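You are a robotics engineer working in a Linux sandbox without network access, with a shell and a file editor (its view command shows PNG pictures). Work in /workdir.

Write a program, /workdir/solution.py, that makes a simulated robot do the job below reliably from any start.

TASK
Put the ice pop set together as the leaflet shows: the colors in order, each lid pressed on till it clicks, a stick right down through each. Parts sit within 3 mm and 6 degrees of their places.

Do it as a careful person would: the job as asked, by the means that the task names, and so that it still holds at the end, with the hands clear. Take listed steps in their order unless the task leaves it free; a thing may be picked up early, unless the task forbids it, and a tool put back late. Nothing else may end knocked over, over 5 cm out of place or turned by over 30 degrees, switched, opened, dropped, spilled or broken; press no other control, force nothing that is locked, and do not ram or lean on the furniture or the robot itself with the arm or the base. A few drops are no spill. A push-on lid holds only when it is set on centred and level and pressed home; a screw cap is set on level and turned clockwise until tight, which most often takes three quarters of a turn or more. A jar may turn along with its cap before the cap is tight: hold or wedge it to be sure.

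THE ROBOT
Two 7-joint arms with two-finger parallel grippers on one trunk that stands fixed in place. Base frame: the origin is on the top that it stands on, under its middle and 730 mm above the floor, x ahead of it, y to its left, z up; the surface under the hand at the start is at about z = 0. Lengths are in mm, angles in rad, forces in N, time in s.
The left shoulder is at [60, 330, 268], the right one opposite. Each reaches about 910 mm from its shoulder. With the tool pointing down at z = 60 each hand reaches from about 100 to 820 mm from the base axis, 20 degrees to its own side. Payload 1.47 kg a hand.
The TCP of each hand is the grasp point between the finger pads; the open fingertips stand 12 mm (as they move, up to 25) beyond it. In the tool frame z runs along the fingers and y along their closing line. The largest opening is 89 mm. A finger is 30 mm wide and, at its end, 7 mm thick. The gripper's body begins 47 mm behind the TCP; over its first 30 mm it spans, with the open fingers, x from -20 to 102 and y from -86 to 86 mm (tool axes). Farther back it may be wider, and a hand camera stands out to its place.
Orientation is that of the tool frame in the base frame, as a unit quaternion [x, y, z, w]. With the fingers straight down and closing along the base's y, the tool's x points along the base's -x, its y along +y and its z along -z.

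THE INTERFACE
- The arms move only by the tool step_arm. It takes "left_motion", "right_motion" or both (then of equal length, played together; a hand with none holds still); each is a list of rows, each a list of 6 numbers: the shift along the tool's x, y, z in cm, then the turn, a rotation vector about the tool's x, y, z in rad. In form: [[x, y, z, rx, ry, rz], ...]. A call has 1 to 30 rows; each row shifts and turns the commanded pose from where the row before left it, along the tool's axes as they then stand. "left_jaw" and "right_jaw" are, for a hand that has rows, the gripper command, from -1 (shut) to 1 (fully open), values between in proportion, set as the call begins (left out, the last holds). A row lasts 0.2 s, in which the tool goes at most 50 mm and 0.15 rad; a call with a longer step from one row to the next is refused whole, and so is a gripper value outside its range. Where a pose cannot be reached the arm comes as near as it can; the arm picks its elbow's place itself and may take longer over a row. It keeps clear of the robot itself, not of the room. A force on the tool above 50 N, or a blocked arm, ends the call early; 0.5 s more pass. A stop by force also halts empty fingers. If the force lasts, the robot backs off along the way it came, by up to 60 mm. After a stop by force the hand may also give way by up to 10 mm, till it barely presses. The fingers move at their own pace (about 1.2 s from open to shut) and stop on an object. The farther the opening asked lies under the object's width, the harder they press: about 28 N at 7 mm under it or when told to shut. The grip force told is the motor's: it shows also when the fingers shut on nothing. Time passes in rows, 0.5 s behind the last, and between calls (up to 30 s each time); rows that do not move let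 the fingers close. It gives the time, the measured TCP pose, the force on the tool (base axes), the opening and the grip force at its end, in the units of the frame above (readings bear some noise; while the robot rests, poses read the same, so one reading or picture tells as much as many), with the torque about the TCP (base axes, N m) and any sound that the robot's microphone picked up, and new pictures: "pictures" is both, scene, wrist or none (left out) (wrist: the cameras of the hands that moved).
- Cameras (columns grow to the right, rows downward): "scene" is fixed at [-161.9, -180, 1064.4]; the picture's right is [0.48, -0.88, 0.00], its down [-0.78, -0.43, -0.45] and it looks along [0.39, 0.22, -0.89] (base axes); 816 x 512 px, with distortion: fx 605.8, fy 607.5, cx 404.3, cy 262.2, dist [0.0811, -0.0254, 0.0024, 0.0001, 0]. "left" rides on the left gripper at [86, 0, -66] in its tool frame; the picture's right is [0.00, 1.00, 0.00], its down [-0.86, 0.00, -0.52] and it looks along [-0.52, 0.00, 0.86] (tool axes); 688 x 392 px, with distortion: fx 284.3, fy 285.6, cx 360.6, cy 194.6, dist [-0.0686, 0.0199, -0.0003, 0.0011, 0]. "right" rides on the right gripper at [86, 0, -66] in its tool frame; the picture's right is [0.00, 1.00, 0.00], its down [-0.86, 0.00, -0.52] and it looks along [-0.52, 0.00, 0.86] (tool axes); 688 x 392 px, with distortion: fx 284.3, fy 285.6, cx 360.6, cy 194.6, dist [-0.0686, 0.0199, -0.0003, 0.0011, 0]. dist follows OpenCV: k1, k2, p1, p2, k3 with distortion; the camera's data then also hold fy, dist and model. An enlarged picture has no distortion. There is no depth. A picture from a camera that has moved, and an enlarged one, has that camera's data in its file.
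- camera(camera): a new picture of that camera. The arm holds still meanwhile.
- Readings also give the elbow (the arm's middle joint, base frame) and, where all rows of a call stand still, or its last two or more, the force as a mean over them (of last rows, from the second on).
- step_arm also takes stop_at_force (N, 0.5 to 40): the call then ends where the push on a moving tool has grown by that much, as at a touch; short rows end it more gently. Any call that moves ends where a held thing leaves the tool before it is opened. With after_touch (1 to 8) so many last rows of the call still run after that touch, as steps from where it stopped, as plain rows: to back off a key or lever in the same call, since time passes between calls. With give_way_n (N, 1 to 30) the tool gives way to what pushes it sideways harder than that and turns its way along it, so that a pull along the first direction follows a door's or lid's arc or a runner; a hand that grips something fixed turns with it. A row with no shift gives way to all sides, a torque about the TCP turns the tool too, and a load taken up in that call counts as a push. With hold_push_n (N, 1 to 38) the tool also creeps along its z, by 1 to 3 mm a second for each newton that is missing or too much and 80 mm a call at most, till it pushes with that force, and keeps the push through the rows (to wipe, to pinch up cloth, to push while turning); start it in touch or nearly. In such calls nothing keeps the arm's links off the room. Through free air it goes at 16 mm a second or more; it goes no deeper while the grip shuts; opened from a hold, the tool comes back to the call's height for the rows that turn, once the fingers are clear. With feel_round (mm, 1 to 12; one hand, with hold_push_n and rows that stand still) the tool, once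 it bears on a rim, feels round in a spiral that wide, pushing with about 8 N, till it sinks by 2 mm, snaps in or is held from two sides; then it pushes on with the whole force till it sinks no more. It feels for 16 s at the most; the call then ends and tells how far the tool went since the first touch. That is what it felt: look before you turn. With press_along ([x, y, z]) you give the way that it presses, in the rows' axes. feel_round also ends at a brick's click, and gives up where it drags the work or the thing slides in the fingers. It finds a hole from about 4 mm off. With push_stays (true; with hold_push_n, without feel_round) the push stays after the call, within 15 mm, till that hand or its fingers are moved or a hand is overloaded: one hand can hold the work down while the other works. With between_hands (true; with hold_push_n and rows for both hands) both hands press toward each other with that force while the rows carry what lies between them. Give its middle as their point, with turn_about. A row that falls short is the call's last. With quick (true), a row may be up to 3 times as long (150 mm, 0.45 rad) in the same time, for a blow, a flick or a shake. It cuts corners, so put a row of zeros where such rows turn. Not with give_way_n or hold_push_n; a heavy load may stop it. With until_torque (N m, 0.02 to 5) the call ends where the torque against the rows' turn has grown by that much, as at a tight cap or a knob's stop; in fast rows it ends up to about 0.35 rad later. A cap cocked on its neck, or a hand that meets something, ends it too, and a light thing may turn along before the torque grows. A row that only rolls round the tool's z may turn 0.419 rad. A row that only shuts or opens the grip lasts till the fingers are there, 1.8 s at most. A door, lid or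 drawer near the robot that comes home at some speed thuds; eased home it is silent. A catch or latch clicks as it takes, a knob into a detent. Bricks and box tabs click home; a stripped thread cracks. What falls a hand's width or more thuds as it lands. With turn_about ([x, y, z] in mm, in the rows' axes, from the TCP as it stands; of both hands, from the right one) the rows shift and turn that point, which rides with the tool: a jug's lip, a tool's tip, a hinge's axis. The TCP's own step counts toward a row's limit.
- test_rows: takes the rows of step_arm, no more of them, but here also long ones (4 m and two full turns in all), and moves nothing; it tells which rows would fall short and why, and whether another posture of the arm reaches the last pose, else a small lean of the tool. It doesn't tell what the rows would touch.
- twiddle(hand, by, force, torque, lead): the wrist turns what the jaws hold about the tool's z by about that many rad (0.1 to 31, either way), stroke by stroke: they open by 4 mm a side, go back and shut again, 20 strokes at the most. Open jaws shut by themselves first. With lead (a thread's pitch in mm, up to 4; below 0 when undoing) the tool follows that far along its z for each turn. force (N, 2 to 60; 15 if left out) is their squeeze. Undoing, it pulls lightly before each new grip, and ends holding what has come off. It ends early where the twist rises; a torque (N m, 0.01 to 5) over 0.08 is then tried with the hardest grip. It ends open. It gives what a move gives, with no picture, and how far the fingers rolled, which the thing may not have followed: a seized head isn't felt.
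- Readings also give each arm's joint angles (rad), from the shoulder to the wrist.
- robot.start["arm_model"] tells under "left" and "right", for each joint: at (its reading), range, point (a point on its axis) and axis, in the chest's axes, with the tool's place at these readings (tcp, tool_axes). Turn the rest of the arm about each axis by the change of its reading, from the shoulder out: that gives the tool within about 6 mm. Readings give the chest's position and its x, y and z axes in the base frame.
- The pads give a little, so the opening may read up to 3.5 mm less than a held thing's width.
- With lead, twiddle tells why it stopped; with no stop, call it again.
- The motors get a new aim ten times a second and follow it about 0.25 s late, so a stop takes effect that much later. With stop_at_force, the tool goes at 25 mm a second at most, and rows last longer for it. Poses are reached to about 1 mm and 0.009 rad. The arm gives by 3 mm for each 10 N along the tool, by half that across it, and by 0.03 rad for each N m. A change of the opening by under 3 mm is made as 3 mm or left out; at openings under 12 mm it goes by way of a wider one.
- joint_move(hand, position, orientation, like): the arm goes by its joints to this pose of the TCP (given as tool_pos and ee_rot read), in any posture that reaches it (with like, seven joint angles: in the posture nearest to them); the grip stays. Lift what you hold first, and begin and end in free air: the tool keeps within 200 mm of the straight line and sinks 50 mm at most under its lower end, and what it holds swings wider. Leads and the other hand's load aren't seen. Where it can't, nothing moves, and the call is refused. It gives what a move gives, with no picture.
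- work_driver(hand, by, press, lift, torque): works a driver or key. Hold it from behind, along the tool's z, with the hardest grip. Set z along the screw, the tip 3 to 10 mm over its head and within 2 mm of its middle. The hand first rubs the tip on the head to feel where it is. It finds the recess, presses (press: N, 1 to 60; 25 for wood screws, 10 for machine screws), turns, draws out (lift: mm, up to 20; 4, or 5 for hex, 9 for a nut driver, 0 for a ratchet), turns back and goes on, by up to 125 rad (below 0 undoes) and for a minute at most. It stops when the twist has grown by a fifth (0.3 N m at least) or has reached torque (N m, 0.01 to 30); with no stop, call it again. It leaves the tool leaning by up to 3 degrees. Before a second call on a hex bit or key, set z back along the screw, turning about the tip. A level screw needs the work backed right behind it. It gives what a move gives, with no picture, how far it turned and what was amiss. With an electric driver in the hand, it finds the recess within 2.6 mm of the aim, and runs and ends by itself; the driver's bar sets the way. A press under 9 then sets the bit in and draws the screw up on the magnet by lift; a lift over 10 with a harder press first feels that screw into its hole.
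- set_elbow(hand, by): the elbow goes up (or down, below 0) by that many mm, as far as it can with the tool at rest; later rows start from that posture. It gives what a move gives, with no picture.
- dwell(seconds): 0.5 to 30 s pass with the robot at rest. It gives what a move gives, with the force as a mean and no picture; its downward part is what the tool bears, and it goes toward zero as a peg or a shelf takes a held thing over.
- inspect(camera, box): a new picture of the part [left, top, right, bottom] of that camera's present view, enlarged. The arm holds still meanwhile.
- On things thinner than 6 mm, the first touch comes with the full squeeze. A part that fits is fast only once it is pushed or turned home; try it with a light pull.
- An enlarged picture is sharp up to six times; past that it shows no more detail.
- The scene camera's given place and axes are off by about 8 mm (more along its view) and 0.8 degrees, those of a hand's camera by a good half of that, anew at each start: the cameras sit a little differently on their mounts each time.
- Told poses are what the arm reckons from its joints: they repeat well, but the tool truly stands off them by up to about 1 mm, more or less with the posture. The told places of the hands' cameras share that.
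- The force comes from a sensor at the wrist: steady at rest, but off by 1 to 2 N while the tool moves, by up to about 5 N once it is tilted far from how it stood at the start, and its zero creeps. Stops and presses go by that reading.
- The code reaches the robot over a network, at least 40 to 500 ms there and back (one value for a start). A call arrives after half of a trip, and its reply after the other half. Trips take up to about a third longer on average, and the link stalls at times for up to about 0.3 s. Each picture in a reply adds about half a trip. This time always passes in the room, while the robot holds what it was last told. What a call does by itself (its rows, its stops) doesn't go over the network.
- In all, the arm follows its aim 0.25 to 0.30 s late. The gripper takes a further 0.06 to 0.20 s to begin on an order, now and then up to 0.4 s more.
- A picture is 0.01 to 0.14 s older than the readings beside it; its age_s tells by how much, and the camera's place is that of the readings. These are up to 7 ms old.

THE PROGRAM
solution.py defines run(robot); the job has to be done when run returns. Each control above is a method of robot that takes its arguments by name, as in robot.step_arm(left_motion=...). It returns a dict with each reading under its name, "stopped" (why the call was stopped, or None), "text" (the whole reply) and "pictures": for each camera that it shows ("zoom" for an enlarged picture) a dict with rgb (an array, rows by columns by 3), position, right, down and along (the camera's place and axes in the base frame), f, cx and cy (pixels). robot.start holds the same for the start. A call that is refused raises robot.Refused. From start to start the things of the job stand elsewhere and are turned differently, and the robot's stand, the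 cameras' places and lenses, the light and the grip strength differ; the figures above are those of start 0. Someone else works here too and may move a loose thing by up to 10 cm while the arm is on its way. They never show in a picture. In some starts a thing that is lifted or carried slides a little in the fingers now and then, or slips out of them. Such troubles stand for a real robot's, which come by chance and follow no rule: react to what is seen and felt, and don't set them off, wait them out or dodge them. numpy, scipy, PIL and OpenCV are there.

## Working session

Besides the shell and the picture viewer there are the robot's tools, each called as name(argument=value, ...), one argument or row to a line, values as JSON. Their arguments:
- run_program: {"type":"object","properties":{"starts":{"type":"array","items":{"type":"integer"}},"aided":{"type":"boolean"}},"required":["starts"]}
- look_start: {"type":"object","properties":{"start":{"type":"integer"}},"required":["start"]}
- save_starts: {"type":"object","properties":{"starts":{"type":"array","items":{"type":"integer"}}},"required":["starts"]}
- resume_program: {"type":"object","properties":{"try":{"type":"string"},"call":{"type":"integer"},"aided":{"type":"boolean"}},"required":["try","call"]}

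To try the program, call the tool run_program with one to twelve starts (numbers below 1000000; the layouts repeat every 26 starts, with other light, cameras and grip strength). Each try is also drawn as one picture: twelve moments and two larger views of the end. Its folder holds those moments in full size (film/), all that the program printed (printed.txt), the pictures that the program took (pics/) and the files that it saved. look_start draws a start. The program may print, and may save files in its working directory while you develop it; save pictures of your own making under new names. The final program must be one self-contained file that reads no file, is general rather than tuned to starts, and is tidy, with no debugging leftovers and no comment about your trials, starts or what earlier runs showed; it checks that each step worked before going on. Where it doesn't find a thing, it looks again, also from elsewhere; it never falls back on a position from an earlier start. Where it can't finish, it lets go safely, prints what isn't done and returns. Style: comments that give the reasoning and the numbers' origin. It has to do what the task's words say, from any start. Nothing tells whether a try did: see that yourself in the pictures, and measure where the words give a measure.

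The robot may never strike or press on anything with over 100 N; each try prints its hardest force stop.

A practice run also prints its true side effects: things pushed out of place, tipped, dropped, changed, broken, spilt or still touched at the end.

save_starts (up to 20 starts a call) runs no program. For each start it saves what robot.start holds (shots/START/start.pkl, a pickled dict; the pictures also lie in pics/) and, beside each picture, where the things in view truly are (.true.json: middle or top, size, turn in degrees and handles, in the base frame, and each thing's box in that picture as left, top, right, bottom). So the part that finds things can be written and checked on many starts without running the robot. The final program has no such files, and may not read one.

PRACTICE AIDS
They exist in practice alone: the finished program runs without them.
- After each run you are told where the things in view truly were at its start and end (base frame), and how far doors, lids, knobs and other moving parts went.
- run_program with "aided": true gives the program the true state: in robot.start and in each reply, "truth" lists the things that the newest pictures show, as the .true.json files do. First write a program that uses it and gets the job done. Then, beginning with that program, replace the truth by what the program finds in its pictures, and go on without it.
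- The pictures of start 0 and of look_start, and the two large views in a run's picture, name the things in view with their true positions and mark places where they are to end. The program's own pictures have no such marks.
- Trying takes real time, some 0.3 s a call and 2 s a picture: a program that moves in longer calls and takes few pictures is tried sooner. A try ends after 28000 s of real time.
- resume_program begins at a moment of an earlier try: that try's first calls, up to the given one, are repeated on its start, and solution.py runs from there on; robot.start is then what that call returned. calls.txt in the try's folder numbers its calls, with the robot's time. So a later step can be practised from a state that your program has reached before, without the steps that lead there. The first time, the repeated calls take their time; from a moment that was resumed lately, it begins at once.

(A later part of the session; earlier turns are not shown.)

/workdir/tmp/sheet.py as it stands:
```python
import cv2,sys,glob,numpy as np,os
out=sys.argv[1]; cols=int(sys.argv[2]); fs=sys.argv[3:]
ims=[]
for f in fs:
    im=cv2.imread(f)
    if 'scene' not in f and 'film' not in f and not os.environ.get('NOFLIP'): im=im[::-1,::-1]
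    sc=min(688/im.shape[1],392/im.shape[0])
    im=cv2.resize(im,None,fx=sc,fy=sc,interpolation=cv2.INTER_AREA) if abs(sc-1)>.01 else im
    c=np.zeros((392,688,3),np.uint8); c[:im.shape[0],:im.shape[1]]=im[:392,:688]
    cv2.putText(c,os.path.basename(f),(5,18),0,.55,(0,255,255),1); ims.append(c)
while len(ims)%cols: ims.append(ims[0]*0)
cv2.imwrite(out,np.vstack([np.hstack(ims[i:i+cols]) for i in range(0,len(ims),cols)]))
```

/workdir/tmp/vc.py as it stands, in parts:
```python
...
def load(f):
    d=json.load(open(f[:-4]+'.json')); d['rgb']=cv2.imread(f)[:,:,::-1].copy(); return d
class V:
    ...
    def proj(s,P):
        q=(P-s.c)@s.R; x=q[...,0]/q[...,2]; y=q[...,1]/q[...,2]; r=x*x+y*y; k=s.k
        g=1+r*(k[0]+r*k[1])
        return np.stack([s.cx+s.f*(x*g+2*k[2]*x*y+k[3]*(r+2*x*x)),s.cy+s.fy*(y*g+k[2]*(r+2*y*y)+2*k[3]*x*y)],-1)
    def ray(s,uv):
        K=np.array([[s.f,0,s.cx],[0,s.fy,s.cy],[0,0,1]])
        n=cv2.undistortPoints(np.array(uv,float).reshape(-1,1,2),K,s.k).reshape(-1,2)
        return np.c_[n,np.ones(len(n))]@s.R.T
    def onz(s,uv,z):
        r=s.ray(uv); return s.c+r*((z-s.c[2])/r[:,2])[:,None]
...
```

View /workdir/runs/010_start6/film.png

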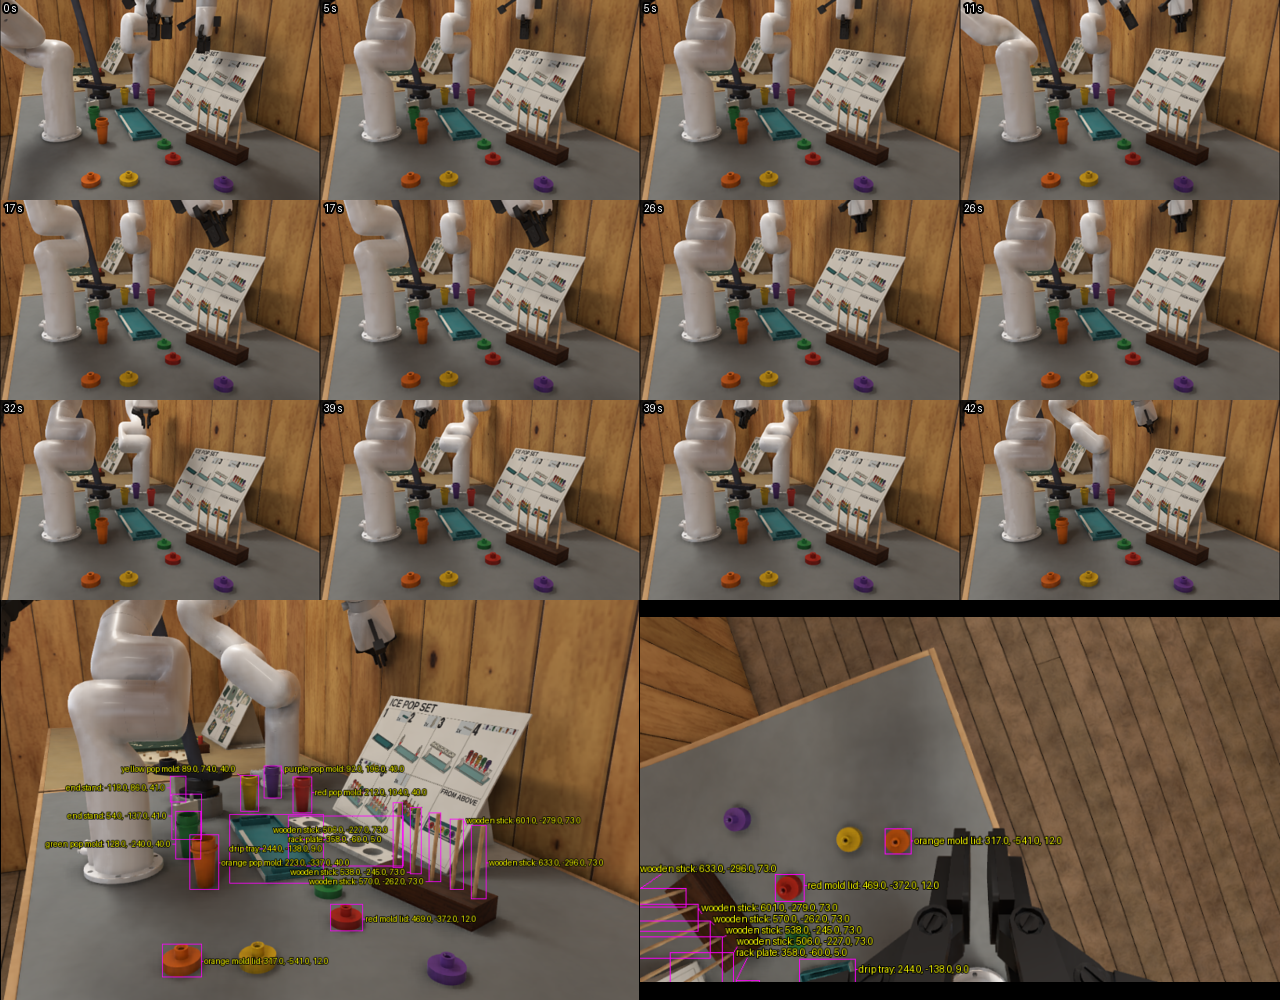

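```bash
cd /workdir; cut -c1-260 runs/010_start6/printed.txt; cat runs/010_start6/calls.txt | tr '\n' ';'; P=runs/010_start6/pics; NOFLIP=1 python3 tmp/sheet.py tmp/a.png 3 $(ls $P/*.png | grep -v scene| sed -n '1,15p')
```

```text
jm right [ 203.4 -638.4  378. ] dt=3.7 err [-0.3 -0.3  0.5] dq [ 0.03  0.   -0.02 -0.   -0.02  0.    0.02] q [-1.14 -0.91  0.    2.53  0.    0.98 -0.  ] True None []
jm left [204.1 638.1 378. ] dt=1.9 err [ 298.7 -458.7  -14.2] dq [ 1.28  0.77  0.22 -0.7  -0.08  0.35 -1.88] q [-1.13 -0.9   0.    2.53 -0.    0.98  0.  ] True stopped (left hand): the force on the tool passed its limit at 54 N (the readings are from after the
jm right [ 398.3 -453.6  378. ] dt=2.0 err [ 0.3  0.5 -0.3] dq [ 0.01 -0.   -0.    0.   -0.01 -0.    0.01] q [-0.35 -0.83  0.    2.49  0.    0.94 -0.  ] True None ['stops so far: 1, the hardest at 54 N']
jm right [ 394.1 -195.5  378. ] dt=1.8 err [0.  0.8 0.2] dq [-0.01  0.    0.01 -0.    0.01  0.   -0.  ] q [ 0.38 -0.83  0.    2.49  0.    0.94 -0.  ] True None ['stops so far: 1, the hardest at 54 N']
jm right [220.  -29.9 378. ] dt=1.8 err [-0.5  0.2 -0.1] dq [-0.02 -0.    0.02  0.    0.02 -0.   -0.02] q [ 1.08 -0.91  0.    2.53  0.    0.98 -0.  ] True None ['stops so far: 1, the hardest at 54 N']
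jm right [486.3 -32.  348. ] dt=1.8 err [ 0.4 -0.4  0.1] dq [-0.01 -0.    0.01  0.    0.   -0.   -0.  ] q [ 0.61 -0.25  0.    2.17  0.    0.68 -0.  ] True None ['stops so far: 1, the hardest at 54 N']
jm right [ 572.2 -420.7  348. ] dt=2.0 err [-0.1 -0.9 -0.5] dq [ 0.01 -0.   -0.01  0.   -0.   -0.   -0.  ] q [-0.18 -0.25  0.    2.17  0.    0.68 -0.  ] True None ['stops so far: 1, the hardest at 54 N']
jm right [-106.1  -92.1  348. ] dt=3.6 err [-0.6 -0.1 -0.1] dq [-0.04  0.    0.03 -0.    0.04  0.   -0.04] q [ 2.18 -1.14  0.    2.7   0.    1.04 -0.  ] True None ['stops so far: 1, the hardest at 54 N']
jm right [ 203.4 -638.4  378. ] dt=5.4 err [-0.1 -0.5 -0.2] dq [ 0.03  0.   -0.02 -0.   -0.02  0.    0.02] q [-1.14 -0.91  0.    2.53  0.    0.98 -0.  ] True None ['stops so far: 1, the hardest at 54 N']
jm left [398.6 452.8 378. ] dt=1.5 err [  93.9 -251.    -9. ] dq [ 0.45  0.59  0.24 -0.55 -0.14  0.33 -1.53] q [-0.35 -0.83  0.    2.49 -0.    0.94  0.  ] True stopped (left hand): the force on the tool passed its limit at 51 N (the readings are from after the
jm left [393.8 194.7 378. ] dt=2.8 err [-0.5 -0.2 -0.1] dq [-0.01 -0.    0.01  0.    0.    0.   -0.  ] q [ 0.39 -0.83  0.    2.49 -0.    0.94  0.  ] True None ['stops so far: 2, the hardest at 54 N']
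jm left [219.3  29.5 378. ] dt=1.9 err [-0.6 -0.1  0.2] dq [-0.02 -0.    0.02 -0.    0.02  0.   -0.02] q [ 1.08 -0.9   0.    2.53 -0.    0.98  0.  ] True None ['stops so far: 2, the hardest at 54 N']
jm left [485.8  31.3 348. ] dt=1.6 err [ 0.7  0.7 -0.5] dq [-0.    0.   -0.   -0.    0.01  0.   -0.01] q [ 0.61 -0.25  0.    2.17 -0.    0.68  0.  ] True None ['stops so far: 2, the hardest at 54 N']
jm left [572.3 419.9 348. ] dt=1.5 err [ -29.7 -281.5    0.5] dq [ 0.55 -0.    0.01  0.   -0.01 -0.    0.01] q [-0.17 -0.25  0.    2.17 -0.    0.68  0.  ] True stopped (left hand): the force on the tool passed its limit at 50 N (the readings are from after the
jm left [-106.7   92.6  348. ] dt=4.1 err [137.7 -81.1  26.6] dq [-0.65  0.18  0.11 -0.16  0.05  0.02 -0.15] q [ 2.18 -1.14  0.    2.7  -0.    1.04  0.  ] True stopped (left hand): the arm was blocked (forearm on something outside); the commanded pose is now t
jm left [204.1 638.1 378. ] dt=2.9 err [ 107.6 -242.6  -27.1] dq [ 0.98 -0.05  0.29  0.02 -0.38  0.42 -1.1 ] q [-1.13 -0.9   0.    2.53 -0.    0.98  0.  ] True stopped (left hand): the force on the tool passed its limit at 50 N (the readings are from after the
1 1.6 s step_arm;2 5.3 s joint_move;3 5.4 s camera;4 7.2 s joint_move;5 7.3 s camera;6 9.2 s joint_move;7 9.3 s camera;8 11.0 s joint_move;9 11.1 s camera;10 12.8 s joint_move;11 12.8 s camera;12 14.6 s joint_move;13 14.7 s camera;14 16.6 s joint_move;15 16.7 s camera;16 20.2 s joint_move;17 20.3 s camera;18 25.6 s joint_move;19 27.1 s joint_move;20 27.3 s camera;21 29.9 s joint_move;22 30.1 s camera;23 31.8 s joint_move;24 31.8 s camera;25 33.4 s joint_move;26 33.5 s camera;27 34.9 s joint_move;28 34.9 s camera;29 39.0 s joint_move;30 39.1 s camera;31 41.9 s joint_move;
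```

View /workdir/tmp/a.png

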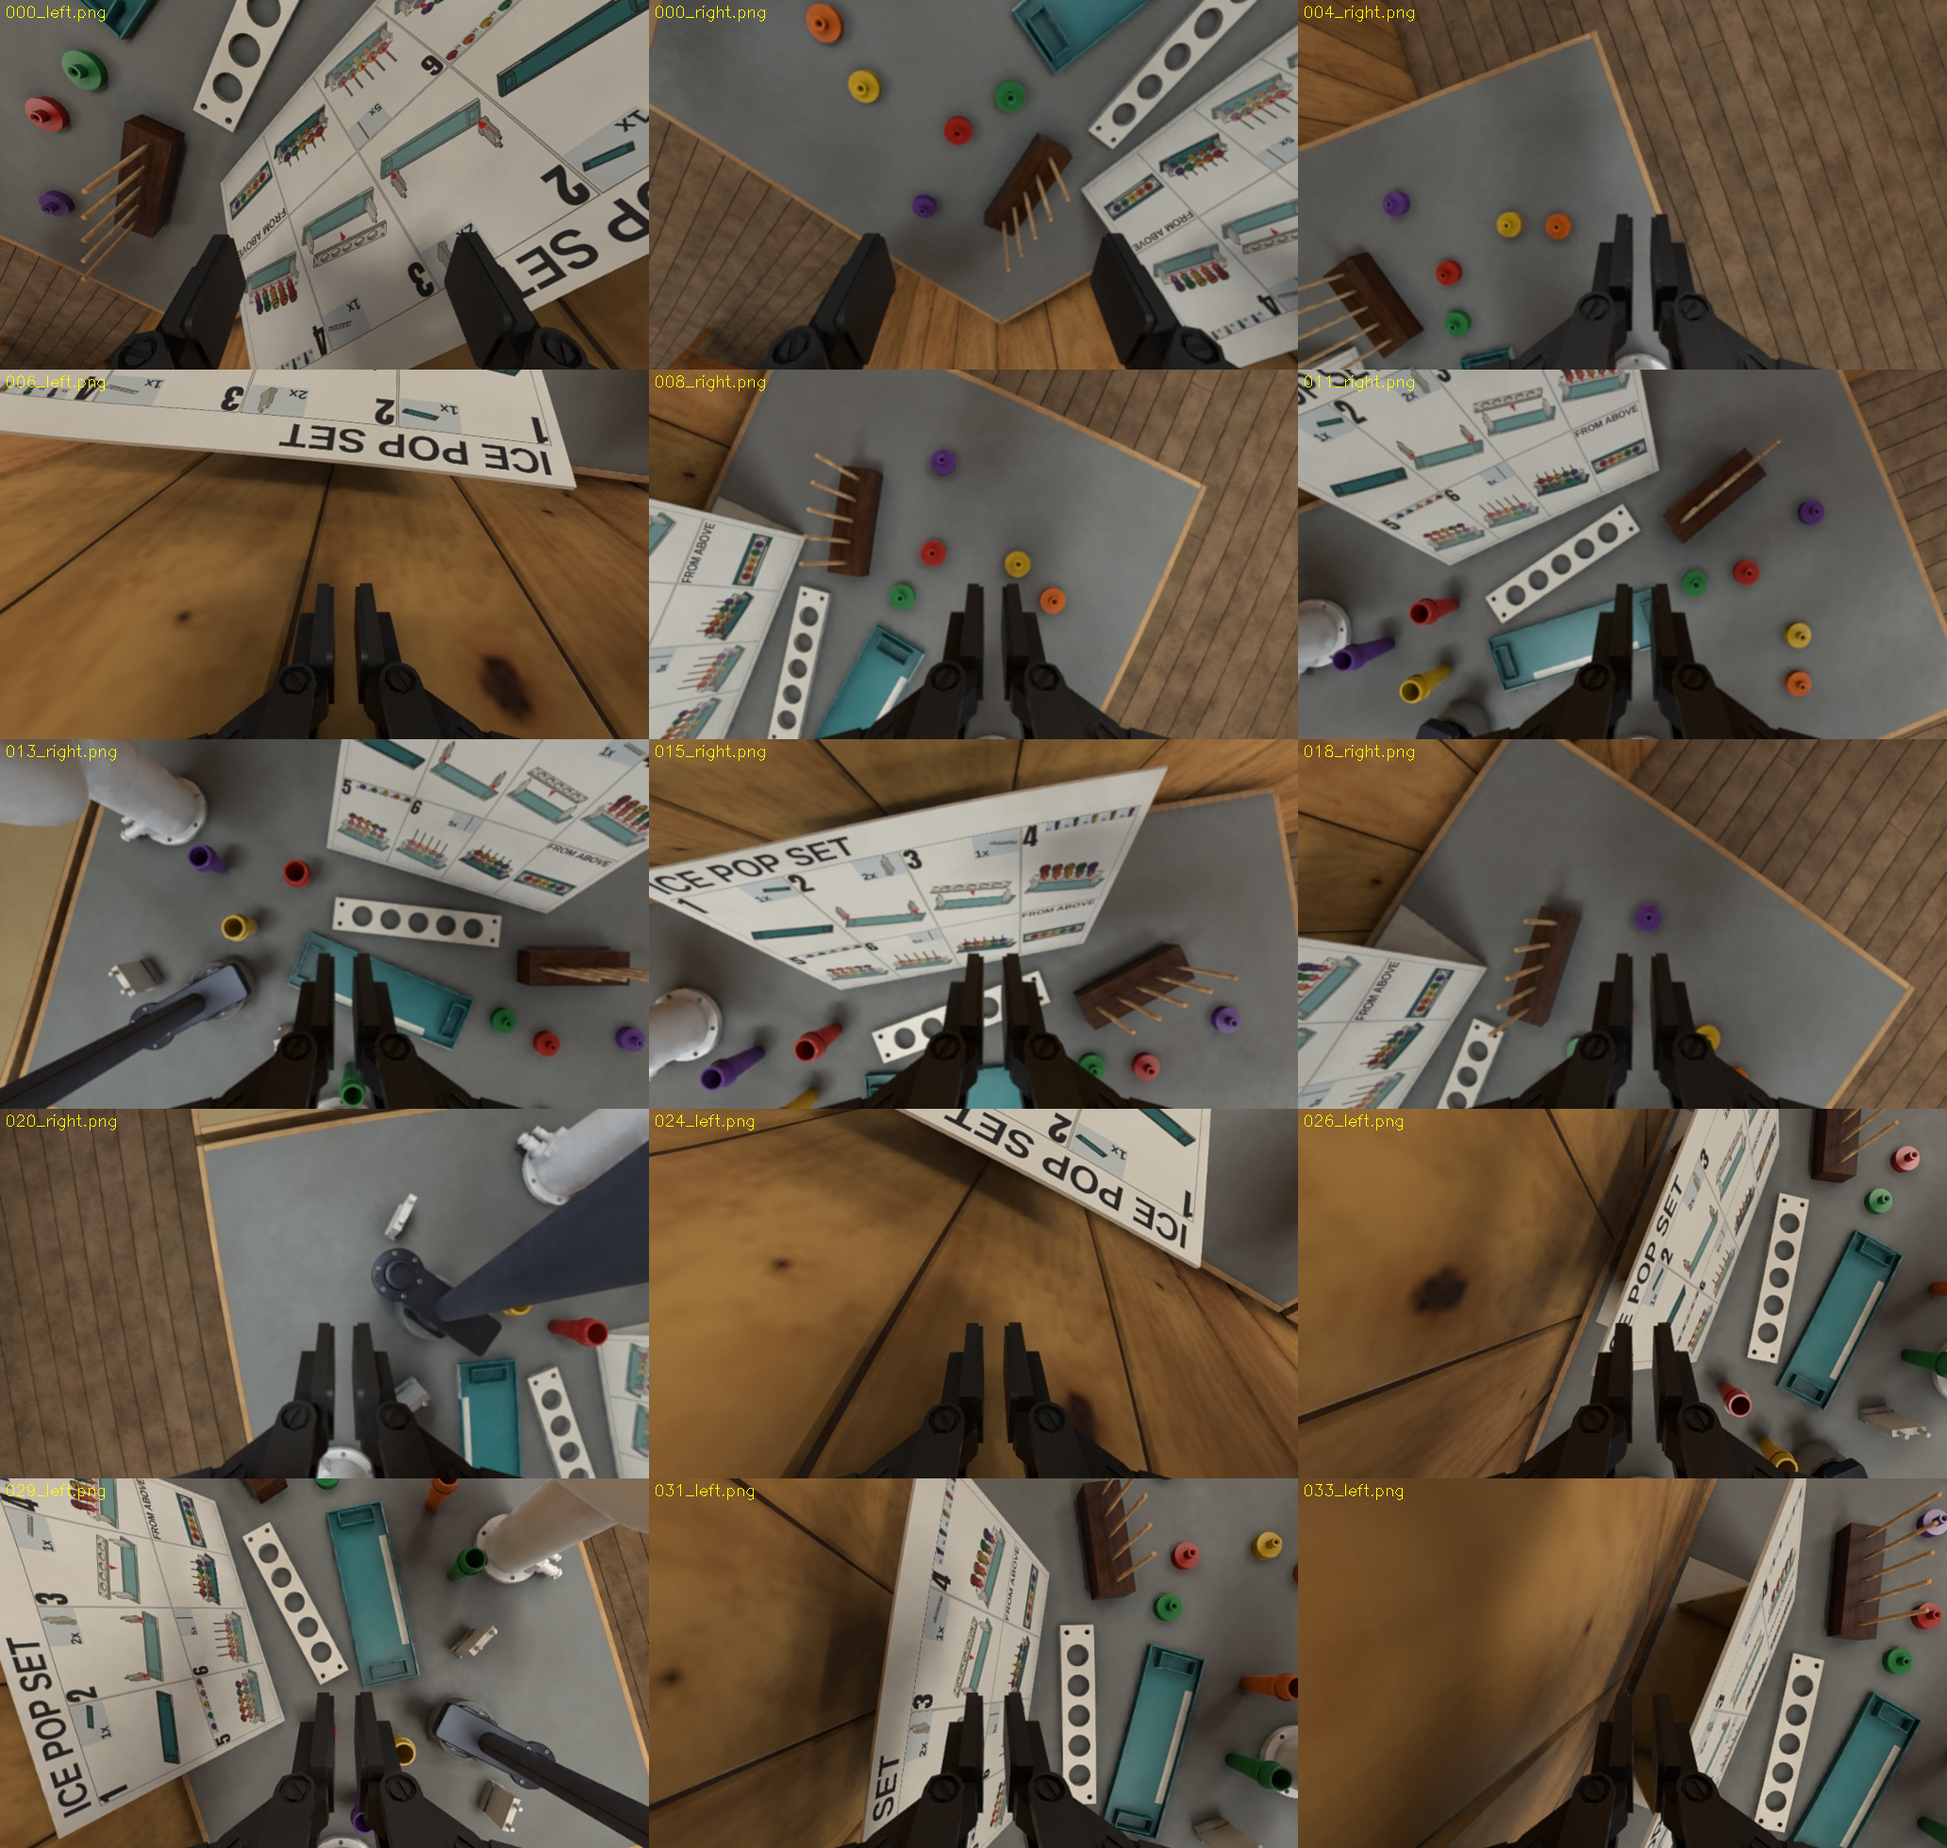

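```bash
cd /workdir; cat > tmp/tab.py <<'E'
import sys; sys.path.insert(0,'tmp')
from vc import *
import pickle
from scipy import ndimage as ni
def table_mask(rgb):
    im=cv2.GaussianBlur(rgb.astype(np.float32),(0,0),1.5)+4
    v=im.mean(2); lg=np.log(v)
    g=np.hypot(cv2.Sobel(lg,cv2.CV_32F,1,0),cv2.Sobel(lg,cv2.CV_32F,0,1))/8
    sat=(im.max(2)-im.min(2))/im.max(2)
    lab,n=ni.label((sat<.26)&(g<.02)&(v>38))
    idx=np.arange(1,n+1); area=ni.sum(np.ones_like(v),lab,idx); med=np.array(ni.median(v,lab,idx))
    big=area>1500
    return lab,idx[big],area[big],med[big]
ims=[]
for s in range(26):
    d=pickle.load(open(f'shots/{s}/start.pkl','rb'))
    for h in ['left','right']:
        rgb=d['pictures'][h]['rgb']
        lab,idx,area,med=table_mask(rgb)
        o=np.argsort(-area)[:6]
        print(s,h,[(int(area[i]/1000),int(med[i])) for i in o], rgb[lab==idx[o[0]]].mean(0).round())
E
python3 tmp/tab.py; cat > tmp/pole.py <<'E'
import sys; sys.path.insert(0,'tmp')
from vc import *
mL=np.load('tmp/m0.npy')[0]
D='runs/009_start0/pics/'
# pole centre line: planes through the camera
pl=[]
for f,a,b,w in [('056_left',(410,201),(687,248),(30,76)),('059_left',(365,215),(415,391),(22,46)),('063_left',(364,222),(366,391),(20,37)),('052_left',(560,125),(687,111),(15,29))]:
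    v=V(load(D+f+'.png'),mL); r=v.ray([a,b]); n=np.cross(*r); n/=np.linalg.norm(n); pl.append((n,n@v.c))
N=np.array([p[0] for p in pl]); d=np.array([p[1] for p in pl])
for z in (100,200,300,400,500):
    x=np.linalg.lstsq(N[:,:2],d-N[:,2]*z,rcond=None); print(z,x[0],x[1])
v=V(load('runs/010_start6/pics/008_right.png'))
P=v.onz([[118,0],[20,180],[589,124],[250,0]],0); print(P)
v=V(load('runs/010_start6/pics/018_right.png'))
P=v.onz([[218,0],[75,205]],0); print(P); t=P[1]-P[0]; t/=np.linalg.norm(t); n=np.array([t[1],-t[0],0]); print(n,n@P[0],n@[60,330,0],n@[502.8,179.4,364],n@[542.6,138.4,0])
E
python3 tmp/pole.py
```

```text
0 left [(116, 110), (11, 211), (3, 215), (3, 184), (1, 217)] [105. 104. 100.]
0 right [(64, 75), (14, 166), (11, 147), (8, 155), (7, 171), (5, 163)] [73. 70. 68.]
1 left [(69, 78), (15, 182), (4, 86), (1, 157), (1, 179), (1, 61)] [82. 74. 67.]
1 right [(72, 81), (12, 91), (7, 219), (5, 213), (5, 78), (5, 49)] [85. 81. 72.]
2 left [(92, 87), (4, 178), (2, 186), (2, 208), (2, 201), (2, 189)] [85. 81. 81.]
2 right [(93, 98), (7, 199), (5, 203), (4, 217), (4, 221), (3, 217)] [95. 92. 92.]
3 left [(77, 79), (12, 169), (5, 175), (3, 174), (3, 185), (2, 158)] [79. 75. 73.]
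3 right [(103, 92), (14, 179), (1, 182), (1, 171)] [87. 87. 85.]
4 left [(89, 130), (19, 235), (6, 235), (3, 244), (3, 111), (2, 228)] [136. 123. 112.]
4 right [(88, 105), (16, 204), (4, 188), (3, 117), (3, 200), (2, 199)] [115. 100.  89.]
5 left [(109, 81), (21, 135), (6, 162), (3, 155), (2, 156), (1, 160)] [77. 77. 76.]
5 right [(85, 93), (14, 183), (4, 150), (3, 141), (3, 178), (2, 40)] [98. 89. 81.]
6 left [(50, 89), (17, 160), (15, 160), (6, 118), (6, 100), (4, 159)] [88. 85. 78.]
6 right [(101, 90), (9, 161), (3, 161), (3, 170), (2, 154), (1, 169)] [87. 87. 83.]
7 left [(113, 123), (8, 224), (6, 196), (4, 209), (3, 230), (2, 49)] [121. 118. 114.]
7 right [(88, 104), (14, 196), (13, 217), (4, 216), (3, 121), (3, 239)] [102. 100.  97.]
8 left [(88, 89), (12, 158), (10, 159), (5, 151), (2, 180), (2, 123)] [88. 86. 80.]
8 right [(76, 83), (12, 158), (4, 149), (3, 179), (2, 149), (2, 126)] [84. 79. 74.]
9 left [(33, 101), (19, 78), (11, 211), (8, 89), (7, 90), (3, 85)] [105.  99.  89.]
9 right [(37, 91), (19, 90), (6, 215), (5, 197), (3, 219), (3, 214)] [98. 90. 79.]
10 left [(39, 115), (20, 101), (11, 107), (10, 100), (7, 245), (6, 242)] [114. 115. 111.]
10 right [(48, 87), (13, 241), (10, 97), (9, 107), (5, 80), (4, 238)] [91. 84. 76.]
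11 left [(123, 89), (23, 205), (3, 211), (3, 182), (1, 39)] [92. 87. 82.]
11 right [(106, 108), (6, 209), (5, 203), (4, 202), (4, 220), (3, 201)] [107. 104. 100.]
12 left [(76, 100), (8, 192), (7, 102), (7, 211), (7, 194), (6, 199)] [96. 97. 94.]
12 right [(93, 110), (4, 189), (2, 49), (2, 116)] [108. 106. 104.]
13 left [(94, 112), (13, 204), (2, 206), (1, 213), (1, 188)] [119. 110. 103.]
13 right [(102, 93), (6, 164), (4, 81), (3, 184), (3, 194), (2, 44)] [98. 87. 79.]
14 left [(82, 114), (9, 215), (7, 220)] [117. 109.  97.]
14 right [(95, 86), (9, 210), (5, 50), (5, 41), (3, 213), (3, 183)] [87. 82. 75.]
15 left [(90, 102), (5, 185), (3, 188), (2, 187), (2, 186), (2, 77)] [101.  97.  90.]
15 right [(72, 85), (21, 79), (20, 174), (6, 171), (4, 181), (2, 47)] [87. 83. 74.]
16 left [(73, 114), (10, 93), (5, 232), (4, 242), (2, 241), (2, 112)] [120. 112. 100.]
16 right [(37, 74), (25, 98), (8, 82), (8, 198), (6, 94), (3, 102)] [80. 72. 63.]
17 left [(115, 105), (9, 195), (2, 186), (2, 213), (1, 214), (1, 181)] [107. 104. 101.]
17 right [(105, 111), (14, 214), (4, 227), (3, 48), (3, 207), (2, 221)] [111. 104. 100.]
18 left [(66, 89), (29, 191), (4, 189), (3, 198), (2, 76), (1, 180)] [92. 86. 77.]
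18 right [(86, 98), (4, 188), (2, 194), (1, 184), (1, 53)] [99. 94. 84.]
19 left [(46, 85), (19, 83), (8, 198), (6, 74), (4, 182), (4, 67)] [87. 81. 75.]
19 right [(34, 93), (33, 257), (23, 114), (12, 92), (8, 110), (3, 117)] [99. 88. 80.]
20 left [(118, 124), (5, 157), (4, 253), (4, 188), (3, 45), (3, 234)] [119. 122. 121.]
20 right [(102, 117), (15, 225), (9, 178), (5, 235), (3, 51), (2, 45)] [113. 113. 110.]
21 left [(102, 95), (9, 172), (8, 154), (2, 175), (1, 169), (1, 180)] [93. 92. 87.]
21 right [(98, 104), (14, 198), (4, 178), (3, 199), (3, 41), (1, 39)] [103. 100.  94.]
22 left [(90, 78), (11, 70), (10, 180), (5, 74), (3, 142), (3, 159)] [75. 73. 70.]
22 right [(102, 70), (9, 163), (6, 159), (5, 166), (5, 169), (4, 163)] [73. 68. 62.]
23 left [(63, 97), (13, 217), (12, 74), (3, 72), (2, 184), (1, 80)] [99. 92. 90.]
23 right [(76, 81), (17, 217), (7, 82), (4, 198), (4, 222), (4, 55)] [84. 78. 71.]
24 left [(115, 119), (4, 199), (3, 40), (1, 149)] [116. 114. 112.]
24 right [(97, 109), (13, 208), (5, 231), (4, 218), (3, 228), (3, 226)] [105. 104. 101.]
25 left [(84, 102), (9, 217)] [104. 101.  97.]
25 right [(97, 91), (17, 172), (5, 194), (4, 203), (3, 173), (3, 134)] [91. 90. 86.]
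100 [ 3.253 -4.118] [26.443]
200 [-29.292  -1.833] [2.864]
300 [-61.837   0.453] [57.8]
400 [-94.382   2.738] [191.25]
500 [-126.928    5.023] [403.215]
[[ 910.638 -179.527    0.   ]
 [ 672.527   99.19     0.   ]
 [ 411.697 -884.755    0.   ]
 [ 820.317 -402.503    0.   ]]
[[ 965.134 -250.64     0.   ]
 [ 675.877   47.47     0.   ]]
[0.718 0.696 0.   ] 518.1224925133175 272.86300737751446 485.77984681774353 485.79247887854257
```

```bash
cd /workdir; cat > tmp/fing.py <<'E'
import sys; sys.path.insert(0,'tmp')
from vc import *
mR=np.load('tmp/m0.npy')[1]
D='runs/006_start0/pics/'
tool_p=np.array([299.3,-199.7,299.6]); out=[]
for f in ['114','116','119','121']:
    v=V(load(D+f+'_right.png'),mR)
    # tool frame from told camera
    a=np.arcsin(0.517); Rc=np.array([[0,1,0],[-np.cos(a),0,-np.sin(a)],[-np.sin(a),0,np.cos(a)]]).T
    Rt=v.R0@Rc.T; pt=v.c0-Rt@[86.5,-0.1,-67]
    y,z=np.meshgrid(np.arange(-80,80,1/3),np.arange(-60,40,1/3))
    P=np.stack([0*y+15,y,z],-1)@Rt.T+pt
    uv=v.proj(P).astype(np.float32)
    im=cv2.remap(v.rgb,uv[...,0],uv[...,1],cv2.INTER_CUBIC)
    im=(255*(im/255.)**.55).astype(np.uint8)
    for k in range(-80,80,10):
        im[::4,(k+80)*3]=(255,255,0) if k else (255,0,0)
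    for k in range(-60,40,10): im[(k+60)*3,::4]=(255,255,0) if k else (255,0,0)
    out.append(im)
cv2.imwrite('tmp/a.png',cv2.resize(np.vstack([np.hstack(out[:2]),np.hstack(out[2:])]),None,fx=1.5,fy=1.5)[:,:,::-1])
E
python3 tmp/fing.py; python3 - <<'E'
import cv2,numpy as np,pickle
a=pickle.load(open('/workdir/shots/4/start.pkl','rb'))['pictures']['scene']['rgb'][0:240,40:340]
b=pickle.load(open('/workdir/shots/3/start.pkl','rb'))['pictures']['scene']['rgb'][0:240,320:620]
c=pickle.load(open('/workdir/shots/8/start.pkl','rb'))['pictures']['scene']['rgb'][0:330,240:570]
cv2.imwrite('/workdir/tmp/b.png',np.hstack([cv2.resize(a,(600,480)),cv2.resize(b,(600,480)),cv2.resize(c,(480,480))])[:,:,::-1])
E
```

```text
(no output)
```

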